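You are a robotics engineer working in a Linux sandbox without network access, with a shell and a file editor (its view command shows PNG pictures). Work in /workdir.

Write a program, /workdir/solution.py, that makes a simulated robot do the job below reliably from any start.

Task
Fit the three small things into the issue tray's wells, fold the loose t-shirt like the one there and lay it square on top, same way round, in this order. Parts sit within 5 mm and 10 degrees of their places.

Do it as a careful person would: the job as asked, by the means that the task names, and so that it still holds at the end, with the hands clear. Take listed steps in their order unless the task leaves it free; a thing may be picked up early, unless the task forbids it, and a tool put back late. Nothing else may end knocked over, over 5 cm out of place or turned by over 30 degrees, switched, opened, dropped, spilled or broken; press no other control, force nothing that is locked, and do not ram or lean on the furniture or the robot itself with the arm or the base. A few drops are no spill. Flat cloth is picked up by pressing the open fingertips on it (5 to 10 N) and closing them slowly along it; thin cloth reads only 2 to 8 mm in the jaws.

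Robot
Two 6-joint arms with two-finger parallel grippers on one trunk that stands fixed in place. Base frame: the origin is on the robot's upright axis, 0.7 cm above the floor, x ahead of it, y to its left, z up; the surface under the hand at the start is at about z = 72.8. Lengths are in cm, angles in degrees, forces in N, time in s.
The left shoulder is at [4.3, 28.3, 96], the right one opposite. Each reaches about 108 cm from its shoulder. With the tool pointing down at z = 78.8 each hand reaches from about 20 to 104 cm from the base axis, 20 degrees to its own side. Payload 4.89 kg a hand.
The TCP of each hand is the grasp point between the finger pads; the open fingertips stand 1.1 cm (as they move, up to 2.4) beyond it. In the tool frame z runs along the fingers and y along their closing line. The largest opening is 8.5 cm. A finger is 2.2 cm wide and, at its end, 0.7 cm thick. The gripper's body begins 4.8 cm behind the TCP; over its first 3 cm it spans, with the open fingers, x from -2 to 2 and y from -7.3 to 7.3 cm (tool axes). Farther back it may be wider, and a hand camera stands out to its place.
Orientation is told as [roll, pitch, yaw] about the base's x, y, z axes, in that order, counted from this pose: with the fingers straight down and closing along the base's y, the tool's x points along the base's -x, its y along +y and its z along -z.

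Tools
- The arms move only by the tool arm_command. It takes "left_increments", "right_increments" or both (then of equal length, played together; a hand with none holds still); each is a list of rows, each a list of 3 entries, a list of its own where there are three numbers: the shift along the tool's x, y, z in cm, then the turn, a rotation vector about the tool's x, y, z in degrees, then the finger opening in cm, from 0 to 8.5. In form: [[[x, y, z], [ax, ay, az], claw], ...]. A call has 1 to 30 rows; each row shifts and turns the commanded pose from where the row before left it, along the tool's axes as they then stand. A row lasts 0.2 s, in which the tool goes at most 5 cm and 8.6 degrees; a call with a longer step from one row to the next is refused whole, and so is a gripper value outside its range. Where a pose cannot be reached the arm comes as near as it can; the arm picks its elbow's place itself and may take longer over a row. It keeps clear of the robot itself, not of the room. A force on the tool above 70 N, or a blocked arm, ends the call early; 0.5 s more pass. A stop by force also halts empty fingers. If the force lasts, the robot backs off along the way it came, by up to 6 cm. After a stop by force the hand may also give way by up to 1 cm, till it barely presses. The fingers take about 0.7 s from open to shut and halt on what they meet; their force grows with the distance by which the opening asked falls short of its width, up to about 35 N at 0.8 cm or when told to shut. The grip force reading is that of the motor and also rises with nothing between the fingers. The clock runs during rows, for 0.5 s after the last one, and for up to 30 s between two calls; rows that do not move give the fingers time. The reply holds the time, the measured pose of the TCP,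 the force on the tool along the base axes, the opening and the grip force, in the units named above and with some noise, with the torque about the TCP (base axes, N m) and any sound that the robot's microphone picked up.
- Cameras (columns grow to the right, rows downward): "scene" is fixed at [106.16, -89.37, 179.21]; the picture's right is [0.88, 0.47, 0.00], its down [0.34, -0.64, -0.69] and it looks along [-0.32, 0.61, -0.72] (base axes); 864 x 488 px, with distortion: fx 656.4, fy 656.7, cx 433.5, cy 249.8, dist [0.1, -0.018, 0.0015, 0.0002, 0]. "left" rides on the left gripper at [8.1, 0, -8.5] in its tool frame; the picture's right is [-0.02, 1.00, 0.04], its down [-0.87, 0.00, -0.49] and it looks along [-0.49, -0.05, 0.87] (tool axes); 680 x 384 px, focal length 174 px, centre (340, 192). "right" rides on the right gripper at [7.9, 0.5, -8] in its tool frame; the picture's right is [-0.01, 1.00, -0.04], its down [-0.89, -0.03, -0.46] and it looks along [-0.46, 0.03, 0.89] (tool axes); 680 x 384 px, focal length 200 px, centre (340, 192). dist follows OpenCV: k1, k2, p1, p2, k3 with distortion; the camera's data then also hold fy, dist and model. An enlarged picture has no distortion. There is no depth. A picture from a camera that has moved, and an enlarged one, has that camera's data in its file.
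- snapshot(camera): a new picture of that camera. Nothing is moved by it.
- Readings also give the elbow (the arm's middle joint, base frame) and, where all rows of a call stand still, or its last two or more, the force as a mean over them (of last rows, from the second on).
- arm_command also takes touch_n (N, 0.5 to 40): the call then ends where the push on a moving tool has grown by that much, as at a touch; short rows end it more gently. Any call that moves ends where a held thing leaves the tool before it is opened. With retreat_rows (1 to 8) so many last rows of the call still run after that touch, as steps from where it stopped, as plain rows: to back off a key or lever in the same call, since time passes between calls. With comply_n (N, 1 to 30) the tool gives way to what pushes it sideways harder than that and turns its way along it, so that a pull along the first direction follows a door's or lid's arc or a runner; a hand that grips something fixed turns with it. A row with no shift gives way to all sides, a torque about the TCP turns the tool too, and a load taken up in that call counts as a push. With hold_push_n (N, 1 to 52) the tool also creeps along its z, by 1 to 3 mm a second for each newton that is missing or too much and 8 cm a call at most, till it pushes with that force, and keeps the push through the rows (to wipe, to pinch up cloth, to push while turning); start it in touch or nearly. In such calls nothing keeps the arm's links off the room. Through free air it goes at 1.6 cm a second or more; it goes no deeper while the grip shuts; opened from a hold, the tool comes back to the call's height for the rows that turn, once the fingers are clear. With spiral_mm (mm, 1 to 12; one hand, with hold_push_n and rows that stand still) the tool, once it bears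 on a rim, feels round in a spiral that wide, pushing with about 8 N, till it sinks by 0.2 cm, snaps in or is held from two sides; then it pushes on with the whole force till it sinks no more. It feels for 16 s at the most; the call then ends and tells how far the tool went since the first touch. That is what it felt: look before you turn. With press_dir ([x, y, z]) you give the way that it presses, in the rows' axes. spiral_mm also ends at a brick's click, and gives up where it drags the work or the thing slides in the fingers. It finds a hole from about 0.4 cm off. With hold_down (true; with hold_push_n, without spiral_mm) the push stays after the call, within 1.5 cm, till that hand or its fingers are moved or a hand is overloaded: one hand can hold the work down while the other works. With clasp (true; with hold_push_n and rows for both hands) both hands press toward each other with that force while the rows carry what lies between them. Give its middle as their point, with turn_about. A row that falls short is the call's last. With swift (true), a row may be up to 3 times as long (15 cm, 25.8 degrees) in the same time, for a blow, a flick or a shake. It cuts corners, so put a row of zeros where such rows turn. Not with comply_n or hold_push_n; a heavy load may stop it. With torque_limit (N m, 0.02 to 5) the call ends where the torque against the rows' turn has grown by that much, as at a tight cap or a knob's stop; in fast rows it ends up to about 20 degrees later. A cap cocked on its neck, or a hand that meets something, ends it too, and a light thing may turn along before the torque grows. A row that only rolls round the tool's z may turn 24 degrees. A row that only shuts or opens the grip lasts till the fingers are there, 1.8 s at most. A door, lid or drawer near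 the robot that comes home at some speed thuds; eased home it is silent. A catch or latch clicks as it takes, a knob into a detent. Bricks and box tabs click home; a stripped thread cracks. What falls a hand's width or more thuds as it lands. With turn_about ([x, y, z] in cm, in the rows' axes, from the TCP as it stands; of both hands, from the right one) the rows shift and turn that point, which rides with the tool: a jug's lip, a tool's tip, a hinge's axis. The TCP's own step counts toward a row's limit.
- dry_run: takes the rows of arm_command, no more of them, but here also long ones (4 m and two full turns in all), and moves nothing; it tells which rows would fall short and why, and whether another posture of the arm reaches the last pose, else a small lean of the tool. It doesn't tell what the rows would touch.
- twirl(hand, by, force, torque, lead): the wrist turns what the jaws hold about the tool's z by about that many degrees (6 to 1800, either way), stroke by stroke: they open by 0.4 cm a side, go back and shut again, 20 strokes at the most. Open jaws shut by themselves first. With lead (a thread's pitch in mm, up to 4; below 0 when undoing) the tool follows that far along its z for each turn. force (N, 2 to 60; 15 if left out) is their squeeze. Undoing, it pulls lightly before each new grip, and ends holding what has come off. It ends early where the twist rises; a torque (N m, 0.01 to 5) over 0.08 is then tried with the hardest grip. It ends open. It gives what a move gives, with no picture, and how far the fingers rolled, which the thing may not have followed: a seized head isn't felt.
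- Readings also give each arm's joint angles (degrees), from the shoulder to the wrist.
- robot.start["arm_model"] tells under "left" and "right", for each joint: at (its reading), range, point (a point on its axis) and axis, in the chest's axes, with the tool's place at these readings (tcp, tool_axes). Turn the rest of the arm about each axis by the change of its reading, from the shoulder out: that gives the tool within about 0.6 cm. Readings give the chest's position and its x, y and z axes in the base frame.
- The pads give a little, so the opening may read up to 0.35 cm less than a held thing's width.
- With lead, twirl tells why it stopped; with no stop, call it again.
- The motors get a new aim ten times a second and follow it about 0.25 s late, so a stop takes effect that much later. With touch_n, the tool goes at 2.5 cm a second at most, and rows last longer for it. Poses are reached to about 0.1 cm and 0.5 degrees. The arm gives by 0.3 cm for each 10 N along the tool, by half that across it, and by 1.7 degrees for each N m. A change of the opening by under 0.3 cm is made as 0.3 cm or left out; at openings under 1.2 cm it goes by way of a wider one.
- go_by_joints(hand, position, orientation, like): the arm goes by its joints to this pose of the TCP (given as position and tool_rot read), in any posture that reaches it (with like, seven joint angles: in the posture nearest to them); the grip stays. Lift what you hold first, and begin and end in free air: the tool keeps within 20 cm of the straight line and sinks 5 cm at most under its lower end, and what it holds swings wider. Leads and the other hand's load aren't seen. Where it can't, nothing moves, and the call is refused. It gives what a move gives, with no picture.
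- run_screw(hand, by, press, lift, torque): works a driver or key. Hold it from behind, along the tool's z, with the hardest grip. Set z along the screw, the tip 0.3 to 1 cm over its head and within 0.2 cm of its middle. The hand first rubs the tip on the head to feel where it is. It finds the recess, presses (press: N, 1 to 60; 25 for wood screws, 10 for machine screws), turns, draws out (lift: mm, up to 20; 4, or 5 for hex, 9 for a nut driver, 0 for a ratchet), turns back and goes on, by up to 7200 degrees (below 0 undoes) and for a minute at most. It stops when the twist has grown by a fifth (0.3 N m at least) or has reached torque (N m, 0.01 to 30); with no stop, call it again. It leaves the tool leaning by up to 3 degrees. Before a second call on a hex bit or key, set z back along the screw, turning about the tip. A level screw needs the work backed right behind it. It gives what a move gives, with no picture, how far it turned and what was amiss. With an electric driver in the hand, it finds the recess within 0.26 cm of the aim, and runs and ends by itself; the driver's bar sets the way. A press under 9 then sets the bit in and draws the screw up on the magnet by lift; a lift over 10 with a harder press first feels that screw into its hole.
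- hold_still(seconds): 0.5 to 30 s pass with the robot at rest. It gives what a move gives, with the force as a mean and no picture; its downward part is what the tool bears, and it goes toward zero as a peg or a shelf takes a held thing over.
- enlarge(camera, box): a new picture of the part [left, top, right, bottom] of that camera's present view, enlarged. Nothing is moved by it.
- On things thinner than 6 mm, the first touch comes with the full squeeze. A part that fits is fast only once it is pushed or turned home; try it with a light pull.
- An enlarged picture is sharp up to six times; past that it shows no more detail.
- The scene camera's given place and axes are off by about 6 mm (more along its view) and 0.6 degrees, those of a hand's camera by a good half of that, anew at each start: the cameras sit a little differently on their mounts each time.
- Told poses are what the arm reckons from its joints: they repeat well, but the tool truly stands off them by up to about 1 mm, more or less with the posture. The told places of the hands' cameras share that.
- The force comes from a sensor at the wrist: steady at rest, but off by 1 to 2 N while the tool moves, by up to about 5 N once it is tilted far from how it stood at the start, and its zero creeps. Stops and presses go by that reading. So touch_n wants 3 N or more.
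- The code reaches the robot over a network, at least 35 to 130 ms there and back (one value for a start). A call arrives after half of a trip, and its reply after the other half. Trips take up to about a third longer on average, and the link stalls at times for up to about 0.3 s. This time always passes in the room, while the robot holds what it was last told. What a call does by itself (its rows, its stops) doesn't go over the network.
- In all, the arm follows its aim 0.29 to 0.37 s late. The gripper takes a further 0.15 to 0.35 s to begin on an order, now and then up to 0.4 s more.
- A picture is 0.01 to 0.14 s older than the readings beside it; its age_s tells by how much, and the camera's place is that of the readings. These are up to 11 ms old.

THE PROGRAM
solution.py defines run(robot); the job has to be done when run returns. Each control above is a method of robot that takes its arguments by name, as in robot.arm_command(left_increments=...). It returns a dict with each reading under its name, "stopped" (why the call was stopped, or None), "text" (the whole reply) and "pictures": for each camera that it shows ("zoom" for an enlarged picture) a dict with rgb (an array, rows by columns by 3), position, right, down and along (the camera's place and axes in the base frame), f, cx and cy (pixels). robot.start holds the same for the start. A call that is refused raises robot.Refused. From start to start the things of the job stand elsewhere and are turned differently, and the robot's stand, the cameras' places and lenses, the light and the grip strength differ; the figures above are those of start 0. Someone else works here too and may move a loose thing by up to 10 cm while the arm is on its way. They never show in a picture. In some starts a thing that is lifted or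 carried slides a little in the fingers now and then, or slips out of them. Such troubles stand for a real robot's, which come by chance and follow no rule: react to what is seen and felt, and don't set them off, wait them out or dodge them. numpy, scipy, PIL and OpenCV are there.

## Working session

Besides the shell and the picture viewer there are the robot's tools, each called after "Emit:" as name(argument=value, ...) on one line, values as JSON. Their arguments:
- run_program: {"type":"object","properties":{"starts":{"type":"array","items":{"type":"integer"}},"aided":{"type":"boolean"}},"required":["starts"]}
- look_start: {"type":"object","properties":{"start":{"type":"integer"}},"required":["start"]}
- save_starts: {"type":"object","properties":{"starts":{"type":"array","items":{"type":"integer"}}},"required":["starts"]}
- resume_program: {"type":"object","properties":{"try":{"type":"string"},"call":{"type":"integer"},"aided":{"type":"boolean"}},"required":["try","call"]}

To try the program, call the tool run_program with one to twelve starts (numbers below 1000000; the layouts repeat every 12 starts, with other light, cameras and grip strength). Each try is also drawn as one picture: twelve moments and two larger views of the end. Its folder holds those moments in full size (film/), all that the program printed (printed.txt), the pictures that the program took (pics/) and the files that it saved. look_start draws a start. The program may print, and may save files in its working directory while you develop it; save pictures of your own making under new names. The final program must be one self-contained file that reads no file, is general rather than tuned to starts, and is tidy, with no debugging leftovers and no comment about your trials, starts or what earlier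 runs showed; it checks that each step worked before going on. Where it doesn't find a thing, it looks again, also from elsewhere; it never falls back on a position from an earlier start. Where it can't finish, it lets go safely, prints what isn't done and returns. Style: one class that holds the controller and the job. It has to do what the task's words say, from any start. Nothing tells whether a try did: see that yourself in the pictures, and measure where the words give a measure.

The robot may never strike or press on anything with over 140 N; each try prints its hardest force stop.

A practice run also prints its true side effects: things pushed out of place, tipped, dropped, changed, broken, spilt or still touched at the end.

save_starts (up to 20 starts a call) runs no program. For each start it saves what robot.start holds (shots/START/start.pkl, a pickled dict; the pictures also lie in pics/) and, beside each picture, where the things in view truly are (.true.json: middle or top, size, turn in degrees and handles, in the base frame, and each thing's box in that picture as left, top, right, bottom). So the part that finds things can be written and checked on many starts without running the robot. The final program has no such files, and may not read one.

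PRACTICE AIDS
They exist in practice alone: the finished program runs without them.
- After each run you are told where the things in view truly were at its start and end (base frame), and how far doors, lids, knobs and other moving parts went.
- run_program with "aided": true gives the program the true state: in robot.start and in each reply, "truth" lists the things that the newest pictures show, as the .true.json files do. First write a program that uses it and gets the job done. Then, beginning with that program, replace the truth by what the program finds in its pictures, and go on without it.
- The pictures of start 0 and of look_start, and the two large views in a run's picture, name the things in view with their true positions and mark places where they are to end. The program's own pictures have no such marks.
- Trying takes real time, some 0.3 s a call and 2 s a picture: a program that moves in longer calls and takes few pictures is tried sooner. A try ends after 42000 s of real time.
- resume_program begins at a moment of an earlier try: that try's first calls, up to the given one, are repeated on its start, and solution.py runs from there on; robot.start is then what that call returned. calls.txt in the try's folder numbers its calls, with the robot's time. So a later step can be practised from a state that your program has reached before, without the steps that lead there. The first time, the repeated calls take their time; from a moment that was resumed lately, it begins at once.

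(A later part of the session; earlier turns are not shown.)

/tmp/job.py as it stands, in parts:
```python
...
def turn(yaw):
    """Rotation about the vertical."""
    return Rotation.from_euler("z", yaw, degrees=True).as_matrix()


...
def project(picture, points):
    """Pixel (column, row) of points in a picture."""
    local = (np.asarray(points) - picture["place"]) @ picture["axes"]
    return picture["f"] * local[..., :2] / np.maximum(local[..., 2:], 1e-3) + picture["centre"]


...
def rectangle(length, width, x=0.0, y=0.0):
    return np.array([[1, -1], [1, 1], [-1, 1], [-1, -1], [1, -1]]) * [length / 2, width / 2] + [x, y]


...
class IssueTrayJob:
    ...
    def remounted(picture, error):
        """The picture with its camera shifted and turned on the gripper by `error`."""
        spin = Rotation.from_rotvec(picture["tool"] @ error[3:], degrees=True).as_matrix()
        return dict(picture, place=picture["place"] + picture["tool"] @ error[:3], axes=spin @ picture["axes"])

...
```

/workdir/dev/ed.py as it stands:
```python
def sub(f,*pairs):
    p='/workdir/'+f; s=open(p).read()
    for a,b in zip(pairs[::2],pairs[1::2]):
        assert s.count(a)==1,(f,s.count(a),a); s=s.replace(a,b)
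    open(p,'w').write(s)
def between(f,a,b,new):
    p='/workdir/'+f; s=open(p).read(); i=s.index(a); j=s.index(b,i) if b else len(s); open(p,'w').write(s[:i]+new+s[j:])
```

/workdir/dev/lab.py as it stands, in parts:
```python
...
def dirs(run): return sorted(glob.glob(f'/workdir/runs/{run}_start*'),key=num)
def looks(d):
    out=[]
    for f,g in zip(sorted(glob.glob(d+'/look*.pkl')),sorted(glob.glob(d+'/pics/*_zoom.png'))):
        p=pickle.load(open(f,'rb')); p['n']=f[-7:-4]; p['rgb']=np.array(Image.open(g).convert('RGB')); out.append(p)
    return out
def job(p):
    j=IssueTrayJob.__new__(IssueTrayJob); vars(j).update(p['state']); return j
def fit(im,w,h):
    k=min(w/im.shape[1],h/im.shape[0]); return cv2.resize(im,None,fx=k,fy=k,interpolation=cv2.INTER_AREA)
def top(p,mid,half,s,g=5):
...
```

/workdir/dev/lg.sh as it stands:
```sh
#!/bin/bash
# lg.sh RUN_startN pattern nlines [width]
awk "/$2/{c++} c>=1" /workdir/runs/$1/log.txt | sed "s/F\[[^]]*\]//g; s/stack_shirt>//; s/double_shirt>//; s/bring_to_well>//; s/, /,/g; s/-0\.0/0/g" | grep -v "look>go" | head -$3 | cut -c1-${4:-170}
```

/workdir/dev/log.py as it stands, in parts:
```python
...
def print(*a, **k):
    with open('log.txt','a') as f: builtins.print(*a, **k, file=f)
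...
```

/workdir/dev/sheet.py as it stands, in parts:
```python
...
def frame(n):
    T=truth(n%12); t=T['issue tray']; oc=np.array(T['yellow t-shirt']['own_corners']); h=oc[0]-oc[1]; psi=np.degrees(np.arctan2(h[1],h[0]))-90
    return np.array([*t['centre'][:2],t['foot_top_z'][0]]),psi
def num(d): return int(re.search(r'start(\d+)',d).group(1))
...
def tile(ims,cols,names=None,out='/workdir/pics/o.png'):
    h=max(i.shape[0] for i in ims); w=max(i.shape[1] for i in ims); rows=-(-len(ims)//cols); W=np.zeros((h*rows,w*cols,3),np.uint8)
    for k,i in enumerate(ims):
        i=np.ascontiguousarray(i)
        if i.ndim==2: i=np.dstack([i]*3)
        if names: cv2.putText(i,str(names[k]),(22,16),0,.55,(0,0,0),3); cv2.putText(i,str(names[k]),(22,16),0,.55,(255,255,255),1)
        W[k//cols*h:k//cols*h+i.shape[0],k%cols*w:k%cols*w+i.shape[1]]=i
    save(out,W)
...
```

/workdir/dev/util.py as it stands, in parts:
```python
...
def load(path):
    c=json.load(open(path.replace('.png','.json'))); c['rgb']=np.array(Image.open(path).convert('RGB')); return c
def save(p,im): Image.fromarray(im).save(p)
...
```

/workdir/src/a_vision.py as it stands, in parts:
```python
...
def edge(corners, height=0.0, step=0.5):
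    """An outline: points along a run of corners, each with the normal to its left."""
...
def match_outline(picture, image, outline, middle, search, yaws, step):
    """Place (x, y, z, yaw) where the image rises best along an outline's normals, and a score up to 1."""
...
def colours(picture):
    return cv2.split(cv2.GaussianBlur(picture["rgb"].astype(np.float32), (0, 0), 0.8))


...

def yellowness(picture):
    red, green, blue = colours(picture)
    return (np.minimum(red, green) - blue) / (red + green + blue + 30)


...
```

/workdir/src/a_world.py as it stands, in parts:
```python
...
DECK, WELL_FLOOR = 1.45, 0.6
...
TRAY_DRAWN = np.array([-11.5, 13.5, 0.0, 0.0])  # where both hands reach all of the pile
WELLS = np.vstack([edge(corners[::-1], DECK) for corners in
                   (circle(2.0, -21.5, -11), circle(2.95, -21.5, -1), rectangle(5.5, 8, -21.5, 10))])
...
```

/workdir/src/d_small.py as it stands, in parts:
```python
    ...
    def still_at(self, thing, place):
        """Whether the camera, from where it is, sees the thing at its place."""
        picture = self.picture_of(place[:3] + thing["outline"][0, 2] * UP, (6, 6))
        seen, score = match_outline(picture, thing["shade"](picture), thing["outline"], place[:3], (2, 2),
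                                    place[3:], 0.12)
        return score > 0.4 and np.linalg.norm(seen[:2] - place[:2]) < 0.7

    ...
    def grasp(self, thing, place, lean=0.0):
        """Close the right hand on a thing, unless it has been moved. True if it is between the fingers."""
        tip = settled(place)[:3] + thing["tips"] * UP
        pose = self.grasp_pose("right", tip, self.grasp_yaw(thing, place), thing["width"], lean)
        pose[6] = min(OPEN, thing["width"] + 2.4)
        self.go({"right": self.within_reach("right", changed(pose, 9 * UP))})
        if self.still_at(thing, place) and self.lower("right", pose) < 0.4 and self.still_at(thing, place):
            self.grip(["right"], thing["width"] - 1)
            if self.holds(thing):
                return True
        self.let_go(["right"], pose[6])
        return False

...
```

View /workdir/pics/o.png

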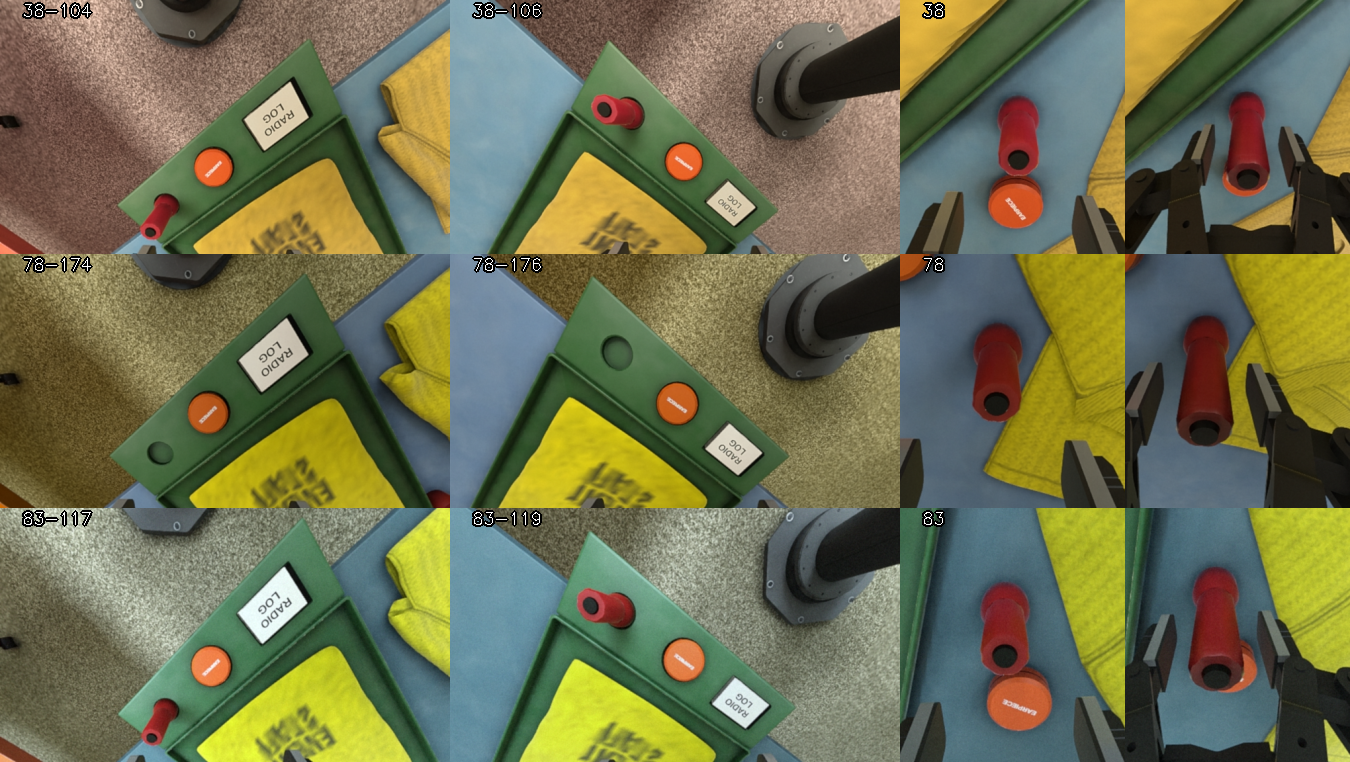

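```bash
cd /workdir && cat > dev/cl.py <<'E'
import sys; sys.path.insert(0,'/workdir/dev')
from lab import *
run,what=sys.argv[1:3]; only=[int(a) for a in sys.argv[3:]]
ims=[];nm=[]
for d in dirs(run):
    if only and num(d) not in only: continue
    L=looks(d)
    if what=='h1':
        for p in [p for p in L if 'find_doubled_shirt' in p['who']]: ims.append(top(p,(-12,62,.7),(23,34),5.5,10)); nm.append(num(d))
    if what=='h2':
        for p in [p for p in L if 'lies_neatly' in p['who']][:1]:
            pile=np.r_[p['middle'][:2]-(4,0),0]; p['place']=p['place']-pile
            im=top(p,(4,0,4),(23,19.5),8,50); cv2.rectangle(im,(int(6*8),int(6*8)),(int(33*8),int(40.1*8)),(255,0,0)); ims.append(im); nm.append(num(d))
tile(ims,4,nm)
E
python3 dev/cl.py 013 h1; grep -H "straighten>pinch>pinch n" runs/013_start*/log.txt | sed 's/.*start\([0-9]*\).*w\([0-9.]*\) |.*w\([0-9.]*\).*/\1:\2,\3/' | tr '\n' ' '
```

```text
12:0.65,0.4 runs/013_start12/log.txt:#89 [968s t=134.1] double_shirt>straighten>pinch>pinch n=8 | l [11.9, 70.2, 2.9, -22.4, 19.6, -7.6] F[-2.8, -1.2, 7.6] w0.59 runs/013_start12/log.txt:#94 [1324s t=147.0] double_shirt>straighten>pinch>pinch n=8 | l [10.9, 67.9, 2.9, -22.4, 17.7, -7.3] F[-1.5, -2.4, 6.9] w0.59 runs/013_start12/log.txt:#99 [1650s t=159.1] double_shirt>straighten>pinch>pinch n=8 | l [11.5, 69.1, 2.9, -21.9, 19.0, -7.4] F[-0.9, -0.2, 7.1] w0.65 runs/013_start12/log.txt:#104 [1877s t=168.0] double_shirt>straighten>pinch>pinch n=8 | l [12.0, 70.2, 2.8, -21.9, 19.6, -7.7] F[-1.3, 0.2, 7.4] w0.19 runs/013_start12/log.txt:#109 [2011s t=175.7] double_shirt>straighten>pinch>pinch n=8 | l [11.1, 68.0, 2.9, -22.1, 17.6, -7.0] F[-0.7, 0.5, 7.1] w0.25 12:0.25,0.37 16:0.35,0.38 38:0.33,0.44 39:0.35,0.43 43:0.3,0.34 45:0.33,0.4 49:0.32,0.41 58:0.36,0.36 77:0.36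,0.44 78:0.36,0.36 80:0.34,0.34 83:0.4,0.4 
```

View /workdir/pics/o.png

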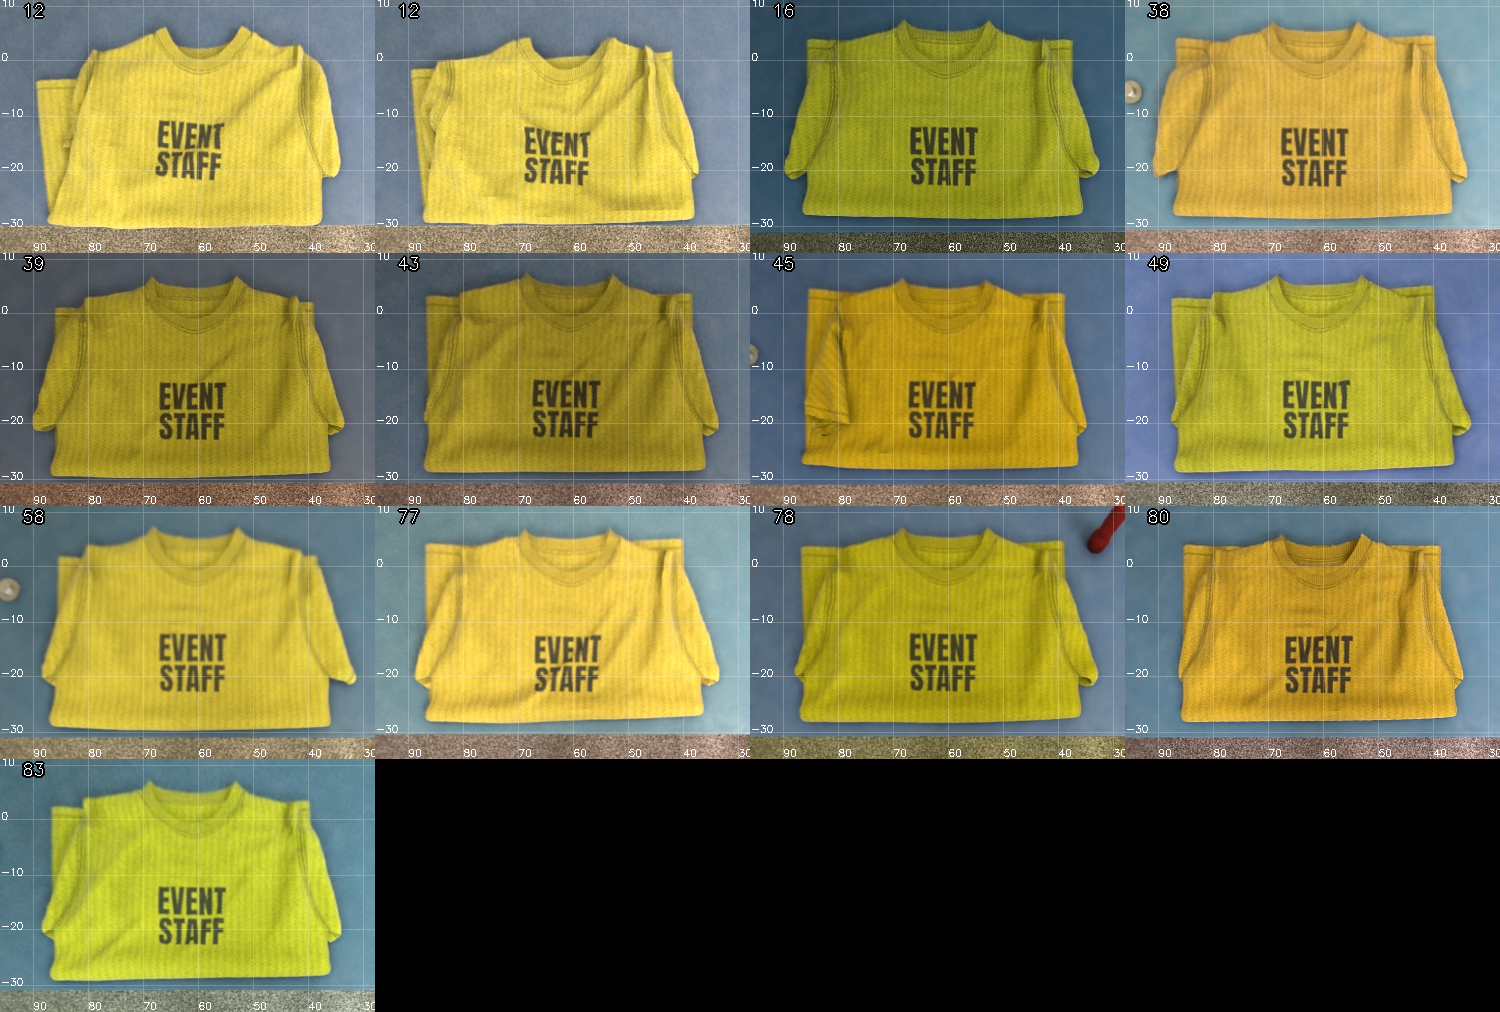

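```bash
cd /workdir && python3 dev/cl.py 013 h2; grep -h "LIES_N" runs/013_start*/log.txt | sed 's/.*neck/neck/' | cut -c1-200; grep -h FIND_PILE runs/013_start{16,49,78}/log.txt | cut -c1-150;  dev/lg.sh 013_start12 FIND_SHIRT 5 260; grep -h "straighten>pinch>pinch n" runs/013_start*/log.txt | grep "| r" | sed 's/double_shirt>straighten>pinch>pinch//' | cut -c1-200
```

```text
neck': [8.9, 13.5, 2.6], 'top': 7.1, 'co': [[-24.2, 0.4], [7.6, 0.5], [7.4, 27.8], [-25.0, 27.2]]}
neck': [8.3, 13.3, 2.7], 'top': 7.6, 'co': [[-23.5, 0.7], [7.8, 0.9], [7.0, 27.9], [-25.5, 25.8]]}
neck': [8.6, 12.6, 2.5], 'top': 7.2, 'co': [[-23.3, -0.4], [7.6, -0.4], [7.4, 27.5], [-25.3, 23.0]]}
FIND_PILE [ 88.6 -44.   73.3  -1.5] tray [0. 0. 0. 0.] true [ 88.7 -43.6  72.6 -91.    0. ]
FIND_PILE [-10.78  13.75   0.     0.37] tray [-11.98  14.95   0.     4.37] true [-11.24  13.59  -0.05 -89.33   0.  ]
FIND_PILE [ 87.4 -42.   73.3  -3. ] tray [0. 0. 0. 0.] true [ 86.6 -41.9  74.2 -92.    0. ]
FIND_PILE [-10.79  13.41   0.     0.7 ] tray [-12.19  15.21   0.     5.2 ] true [-11.27  13.53  -0.05 -88.94   0.  ]
FIND_PILE [ 87.  -47.2  73.3  -4.5] tray [0. 0. 0. 0.] true [ 87.  -47.1  72.8 -93.    0. ]
FIND_PILE [-10.88  13.72   0.     0.68] tray [-12.28  15.32   0.     5.18] true [-11.23  13.73  -0.03 -89.61   0.  ]
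FIND_SHIRT (([ 11.8, 48.5,  0. ,-22. ]),([18.1,60.8, 0. , 0. ])) tray [0. 0. 0. 0.] true {'oc': [[18.1,85.4,0.1],[17.2,35.6,0.1],[-16.5,21.3,0.2],[11.8,87.4,0.2]],'neck': [9.7,49.0,0.5],'top': 2.0,'co': [[-19.0,20.6],[17.2,35.6],[18.1,85.4],[-13.1,85.6]]}
PINCH [[11.9,69.0,0.3],[-2.4,33.7,0.3]] -22.0 [3.7,4.5] 2 [0.4,1.1,0.0]
#82 [104s t=111.8] pinch>pinch>go n=16 | l [11.1,69.3,9.3,-22.0,18.5,-7.6]  w3.72 | r [-2.3,33.9,8.8,-21.6,0,0]  w4.5
#83 [113s t=112.8] pinch>pinch>go n=2 | l [11.1,69.3,3.4,-22.1,18.6,-7.6]  w3.72 | r [-2.3,33.8,3.1,-22.1,0.0,0.1]  w4.5
#84 [460s t=120.9] straighten>pinch>pinch n=8 | l [11.5,69.1,2.9,-22.2,18.8,-7.7]  w0.65 | r [-2.2,33.9,2.6,-22.0,0.3,0.4]  w0.4
#84 [460s t=120.9]  n=8 | l [11.5, 69.1, 2.9, -22.2, 18.8, -7.7] F[-2.2, -1.5, 7.3] w0.65 | r [-2.2, 33.9, 2.6, -22.0, 0.3, 0.4] F[1.4, 3.8, 6.1] w0.4
#123 [2321s t=206.0]  n=8 | l [0.4, 80.7, 2.5, -0.1, 0.2, 0.2] F[-1.5, -0.4, 8.3] w0.25 | r [0.3, 42.7, 2.7, 0.0, 1.5, 0.0] F[1.4, 1.2, 6.4] w0.37
#149 [559s t=183.2]  n=8 | l [10.4, 69.6, 2.9, -22.2, 14.4, -6.4] F[-2.5, -2.1, 6.8] w0.35 | r [-3.5, 34.6, 2.8, -21.7, 0.3, 0.4] F[0.3, 3.3, 8.0] w0.38
#84 [575s t=126.1]  n=8 | l [10.7, 69.6, 3.1, -22.1, 23.1, -9.7] F[-0.5, -1.6, 7.6] w0.33 | r [-2.9, 34.5, 2.8, -21.9, 0.3, 0.1] F[1.6, 1.8, 8.2] w0.44
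#84 [496s t=117.8]  n=8 | l [10.9, 69.3, 2.8, -22.3, 20.1, -7.9] F[-0.6, -3.4, 7.7] w0.35 | r [-2.9, 34.2, 2.6, -22.0, 0.2, 0.5] F[0.6, 2.4, 6.9] w0.43
#84 [571s t=127.6]  n=8 | l [10.5, 69.2, 2.9, -21.8, 15.8, -6.5] F[-1.8, -3.6, 6.9] w0.3 | r [-3.2, 34.1, 2.7, -22.0, 0.3, 0.5] F[0.1, 2.1, 8.0] w0.34
#84 [478s t=119.4]  n=8 | l [10.2, 69.2, 2.8, -21.8, 23.3, -9.7] F[-2.4, -2.4, 6.9] w0.33 | r [-3.5, 34.1, 2.5, -22.3, 0.2, 0.3] F[-0.6, 1.8, 6.9] w0.4
#84 [520s t=130.6]  n=8 | l [11.0, 68.8, 2.7, -21.6, 11.4, -4.8] F[-1.3, -1.8, 7.2] w0.32 | r [-2.9, 33.9, 2.7, -22.3, 0.2, 0.1] F[1.0, 2.0, 6.1] w0.41
#84 [522s t=121.5]  n=8 | l [10.3, 69.4, 3.0, -22.0, 16.0, -6.8] F[-1.8, -3.4, 7.5] w0.36 | r [-3.5, 34.2, 2.6, -21.9, -0.1, 0.2] F[1.3, 1.3, 7.0] w0.36
#124 [612s t=172.7]  n=8 | l [10.7, 69.4, 3.0, -22.1, 23.4, -9.7] F[0.0, -0.6, 8.1] w0.36 | r [-3.0, 34.2, 2.8, -21.8, 0.4, 0.0] F[0.3, 1.8, 7.1] w0.44
#154 [634s t=183.7]  n=8 | l [10.6, 69.2, 2.9, -21.9, 16.8, -7.0] F[-1.2, -3.8, 7.5] w0.36 | r [-3.2, 34.1, 2.6, -22.2, 0.5, 0.3] F[1.6, 1.0, 6.6] w0.36
#84 [611s t=130.5]  n=8 | l [10.2, 69.3, 3.1, -22.1, 18.5, -7.9] F[-1.9, -1.9, 6.4] w0.34 | r [-3.5, 34.0, 2.6, -21.8, -0.1, 0.5] F[0.3, 1.5, 5.9] w0.34
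#97 [528s t=141.4]  n=8 | l [10.9, 69.1, 2.9, -22.2, 5.8, -2.8] F[-1.6, -2.6, 6.2] w0.4 | r [-3.1, 34.1, 2.7, -21.7, 0.1, 0.3] F[1.0, 1.4, 7.0] w0.4
```

View /workdir/pics/o.png

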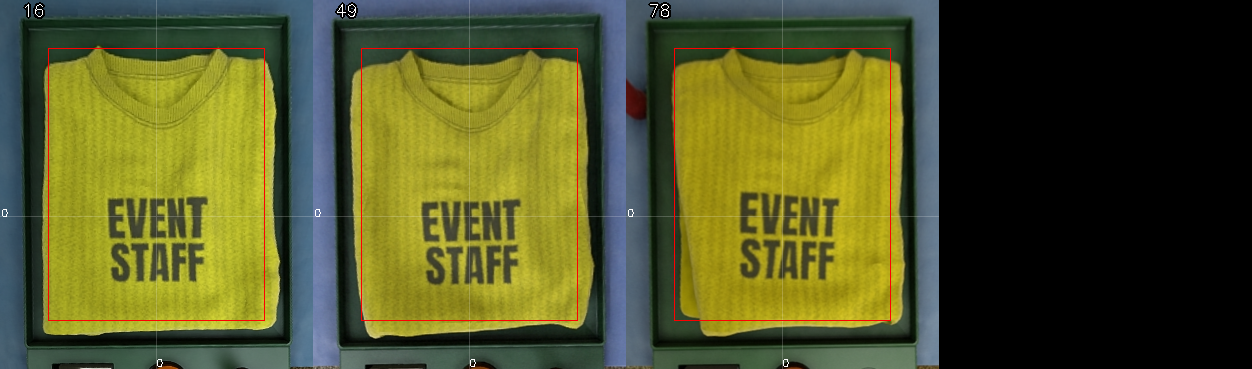

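```bash
cd /workdir && cat > dev/sc.py <<'E'
import sys; sys.path.insert(0,'/workdir/dev')
from lab import *
import sheet
# sc.py RUN starts(comma) indices(comma) u v z radius size
run=sys.argv[1]; ns=list(map(int,sys.argv[2].split(','))); idx=list(map(int,sys.argv[3].split(','))); u,v,z,r,size=map(float,sys.argv[4:9])
ims=[];nm=[]
for n in ns:
    fs=sorted(glob.glob(f'/workdir/runs/{run}_start{n}/pics/*_scene.png')); o,psi=sheet.frame(n)
    for i in idx:
        c=util.load(fs[i]); P=o+turn(psi)@[u,v,z]; px=util.project(c,P[None])[0]; k=c['f']*r/np.linalg.norm(P-c['position'])
        s=size/(2*k); M=np.array([[s,0,size/2-s*px[0]],[0,s,size/2-s*px[1]]]); ims.append(cv2.warpAffine(c['rgb'],M,(int(size),int(size)),flags=cv2.INTER_CUBIC)); nm.append(f'{n}:{i}')
tile(ims,int(sys.argv[9]) if len(sys.argv)>9 else len(idx),nm)
E
python3 dev/sc.py 013 16,49,78 -4,-3,-2,-1 -8 22 18 40 360; python3 - <<'E'
import pickle,glob
p=pickle.load(open(sorted(glob.glob('/workdir/runs/013_start16/look*.pkl'))[-1],'rb'))
for k in ('yellow t-shirt','folded yellow t-shirt'): print(p['truth'][k])
E
```

```text
{'name': 'yellow t-shirt', 'centre': [91.3, -43.6, 76.1], 'corners': [[76.1, -56.5, 76.2], [107.8, -56.9, 77.0], [107.9, -29.5, 76.0], [75.6, -29.7, 77.2]], 'top_z': 79.7, 'own_corners': [[104.2, -43.1, 75.1], [107.2, -49.2, 75.1], [96.6, -39.0, 75.9], [96.2, -49.7, 75.1]], 'lies_open': 0.28, 'neck': [109.3, -43.9, 75.2]}
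{'name': 'folded yellow t-shirt', 'centre': [93.8, -43.5, 74.0], 'corners': [[75.5, -56.8, 74.1], [109.5, -55.2, 74.4], [107.2, -29.3, 74.8], [78.1, -29.6, 74.8]], 'top_z': 75.0}
```

View /workdir/pics/o.png

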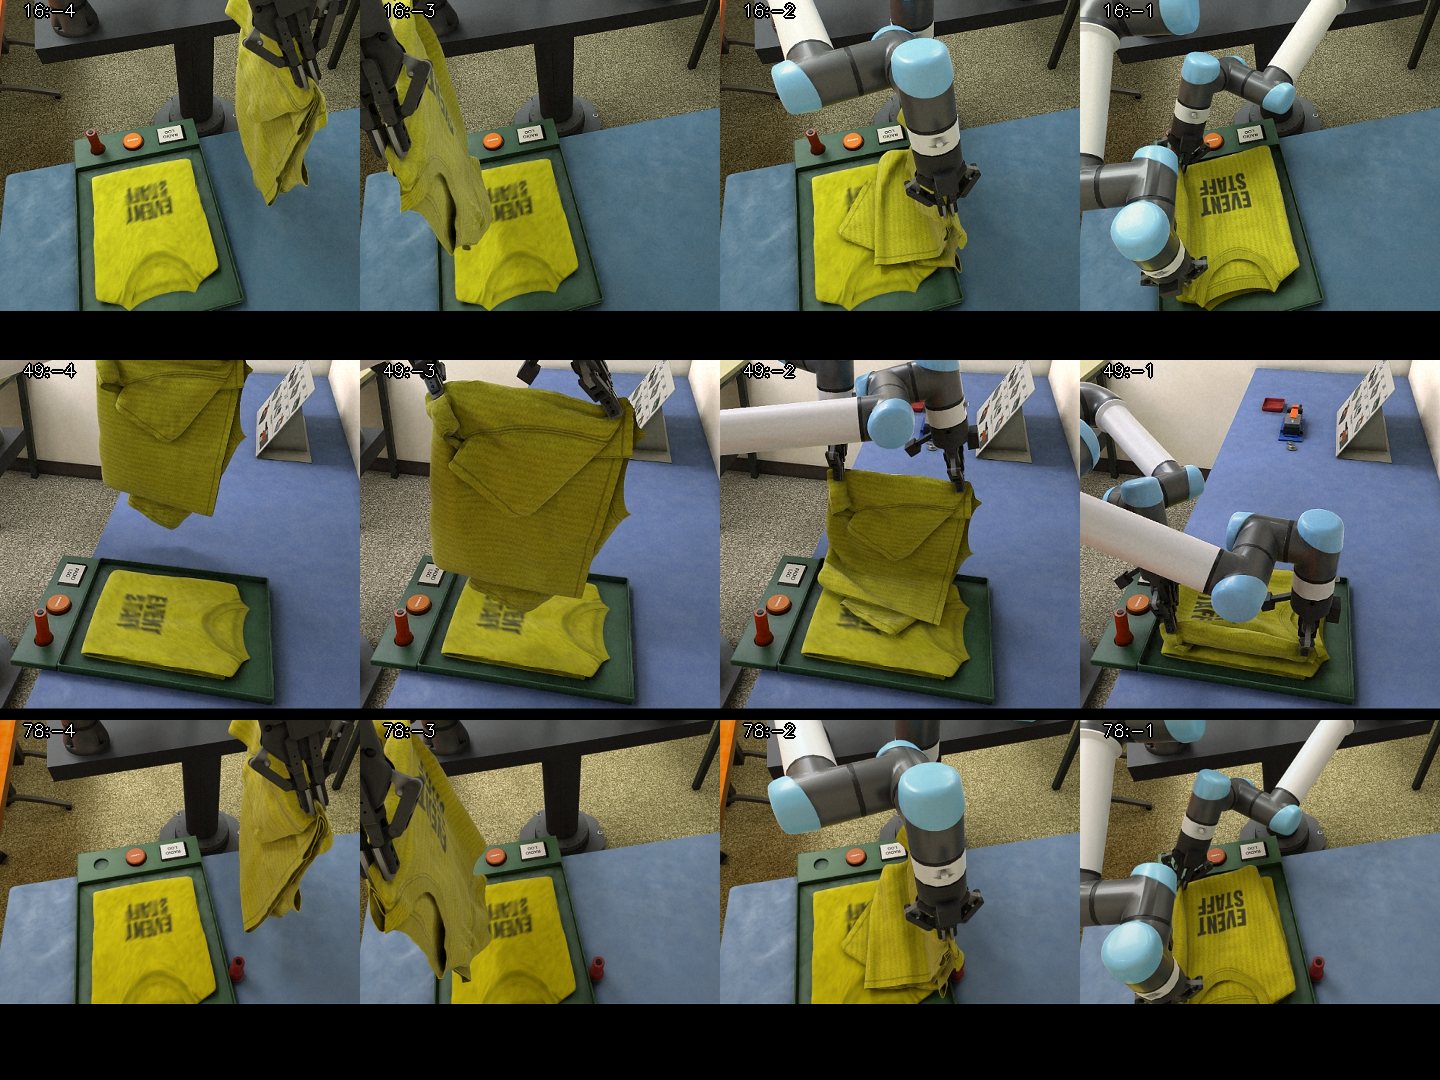

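```bash
cd /workdir && ls runs/013_start49/film runs/013_start49 | tr '\n' ' ' | sed 's/look[0-9]*.pkl //g'; python3 -c "
from PIL import Image
im=Image.open('runs/013_start49/film.png'); print(im.size); w,h=im.size; im.crop((0,int(h*.58),w,h)).save('pics/o.png')"
```

```text
runs/013_start49: calls.txt film film.png log.txt pics printed.txt solution.py  runs/013_start49/film: 00_0s.png 01_23s.png 02_41s.png 03_62s.png 04_84s.png 05_108s.png 06_131s.png 07_149s.png 08_176s.png 09_195s.png 10_222s.png 11_270s.png (1280, 1000)
```

View /workdir/pics/o.png

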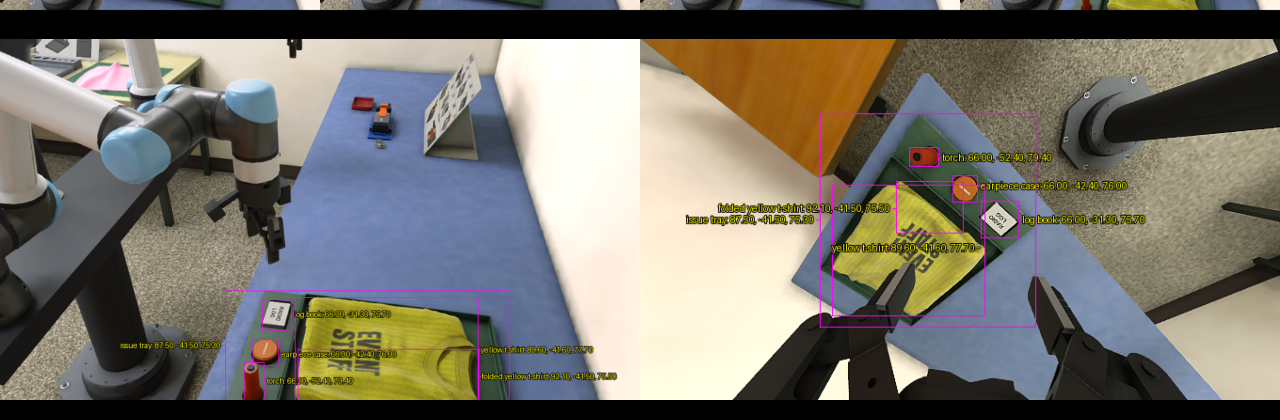

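```bash
cd /workdir && cat > /tmp/e.py <<'E'
import sys; sys.path.insert(0,'/workdir/dev')
from ed import *
sub('src/a_vision.py','''def yellowness(picture):''','''def greenness(picture):
    red, green, blue = colours(picture)
    return 3 * np.maximum(green - np.maximum(red, blue), 0) / (red + green + blue + 30)


def yellowness(picture):''')
sub('src/a_world.py','''WELLS = np.vstack''','''TRAY = np.vstack([edge([(-17, 17.5), (-26.5, 17.5), (-26.5, -17.5), (-17, -17.5)], DECK),
                  edge([(-16, -17.5), (15, -17.5)], 2.2, 1.0), edge([(15, 17.5), (-16, 17.5)], 2.2, 1.0)])
WELLS = np.vstack''')
sub('src/d_small.py',' < 0.4 and self.still_at(thing, place):',' < 0.4:')
E
python3 /tmp/e.py; cat > /tmp/a.py <<'E'
import sys; sys.path.insert(0,'/workdir/dev')
from lab import *
ims=[]
for d in dirs('013')+dirs('012'):
    L=looks(d); j=job(L[-1]); p=L[0]
    p=j.remounted(dict(p,place=(p['place']-j.origin)@j.axes,axes=j.axes.T@p['axes'],tool=j.axes.T@p['tool']),j.camera_error)
    t=p['truth']['issue tray']; tr=(np.array(t['centre'])-j.origin)@j.axes
    m=match_outline(p,greenness(p),TRAY,np.zeros(3),(12,12),np.arange(-6,7),.2)
    print(num(d),round(float(m[1]),2),j.fit([p],greenness,TRAY,np.zeros(4),(3,3),np.arange(-6,7),.3),tr[:2])
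    ims.append(np.hstack([fit(p['rgb'],190,200),fit(np.dstack([np.clip(greenness(p)*400,0,255).astype(np.uint8)]*3),190,200)]))
tile(ims,4)
E
python3 /tmp/a.py
```

```text
12 0.69 [ 2.39 -0.33 -0.3   0.05] [ 0.14 -0.29]
16 0.75 [ 2.23  0.13 -0.58 -0.1 ] [-0.04  0.21]
38 0.74 [ 2.36  0.17 -0.28  0.09] [0.05 0.02]
39 0.69 [ 0.08 -0.07 -0.13 -0.03] [ 0.09 -0.02]
43 0.65 [ 3.21  0.04 -0.    0.09] [0.03 0.15]
45 0.73 [ 2.84  0.14 -0.37  0.02] [-0.05  0.19]
49 0.68 [ 0.08 -0.12 -0.53 -0.04] [0.02 0.03]
58 0.65 None [0.03 0.14]
77 0.61 [ 2.76 -0.   -0.17  0.06] [ 0.08 -0.03]
78 0.72 [-0.02  0.07 -0.38  0.07] [0.1  0.08]
80 0.74 [ 2.9   0.07 -0.34  0.03] [0.11 0.09]
83 0.75 [ 0.03 -0.02 -0.36 -0.04] [0.09 0.02]
60 0.66 [ 2.77 -0.41 -0.71 -0.02] [ 0.01 -0.11]
61 0.68 [ 2.48  0.01 -0.01  0.02] [0.04 0.01]
62 0.71 [ 2.95 -0.11 -0.44  0.01] [ 0.08 -0.03]
63 0.7 [ 2.68 -0.16 -0.58  0.04] [ 0.1  -0.29]
64 0.71 [ 0.07  0.02 -0.68 -0.02] [0.06 0.02]
65 0.75 [ 2.83 -0.23 -0.4  -0.03] [ 0.08 -0.14]
66 0.68 [ 2.3  -0.15 -0.72 -0.04] [-0.04 -0.13]
67 0.6 [ 2.7  -0.35 -0.15 -0.29] [-0.02 -0.18]
68 0.77 [ 2.54 -0.19 -0.37 -0.01] [0.1  0.01]
69 0.67 [ 2.25  0.15 -0.38  0.14] [0.02 0.07]
70 0.7 [ 3.16  0.09 -0.26  0.18] [0.01 0.07]
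71 0.63 [ 2.48 -0.    0.02  0.09] [0.05 0.16]
```

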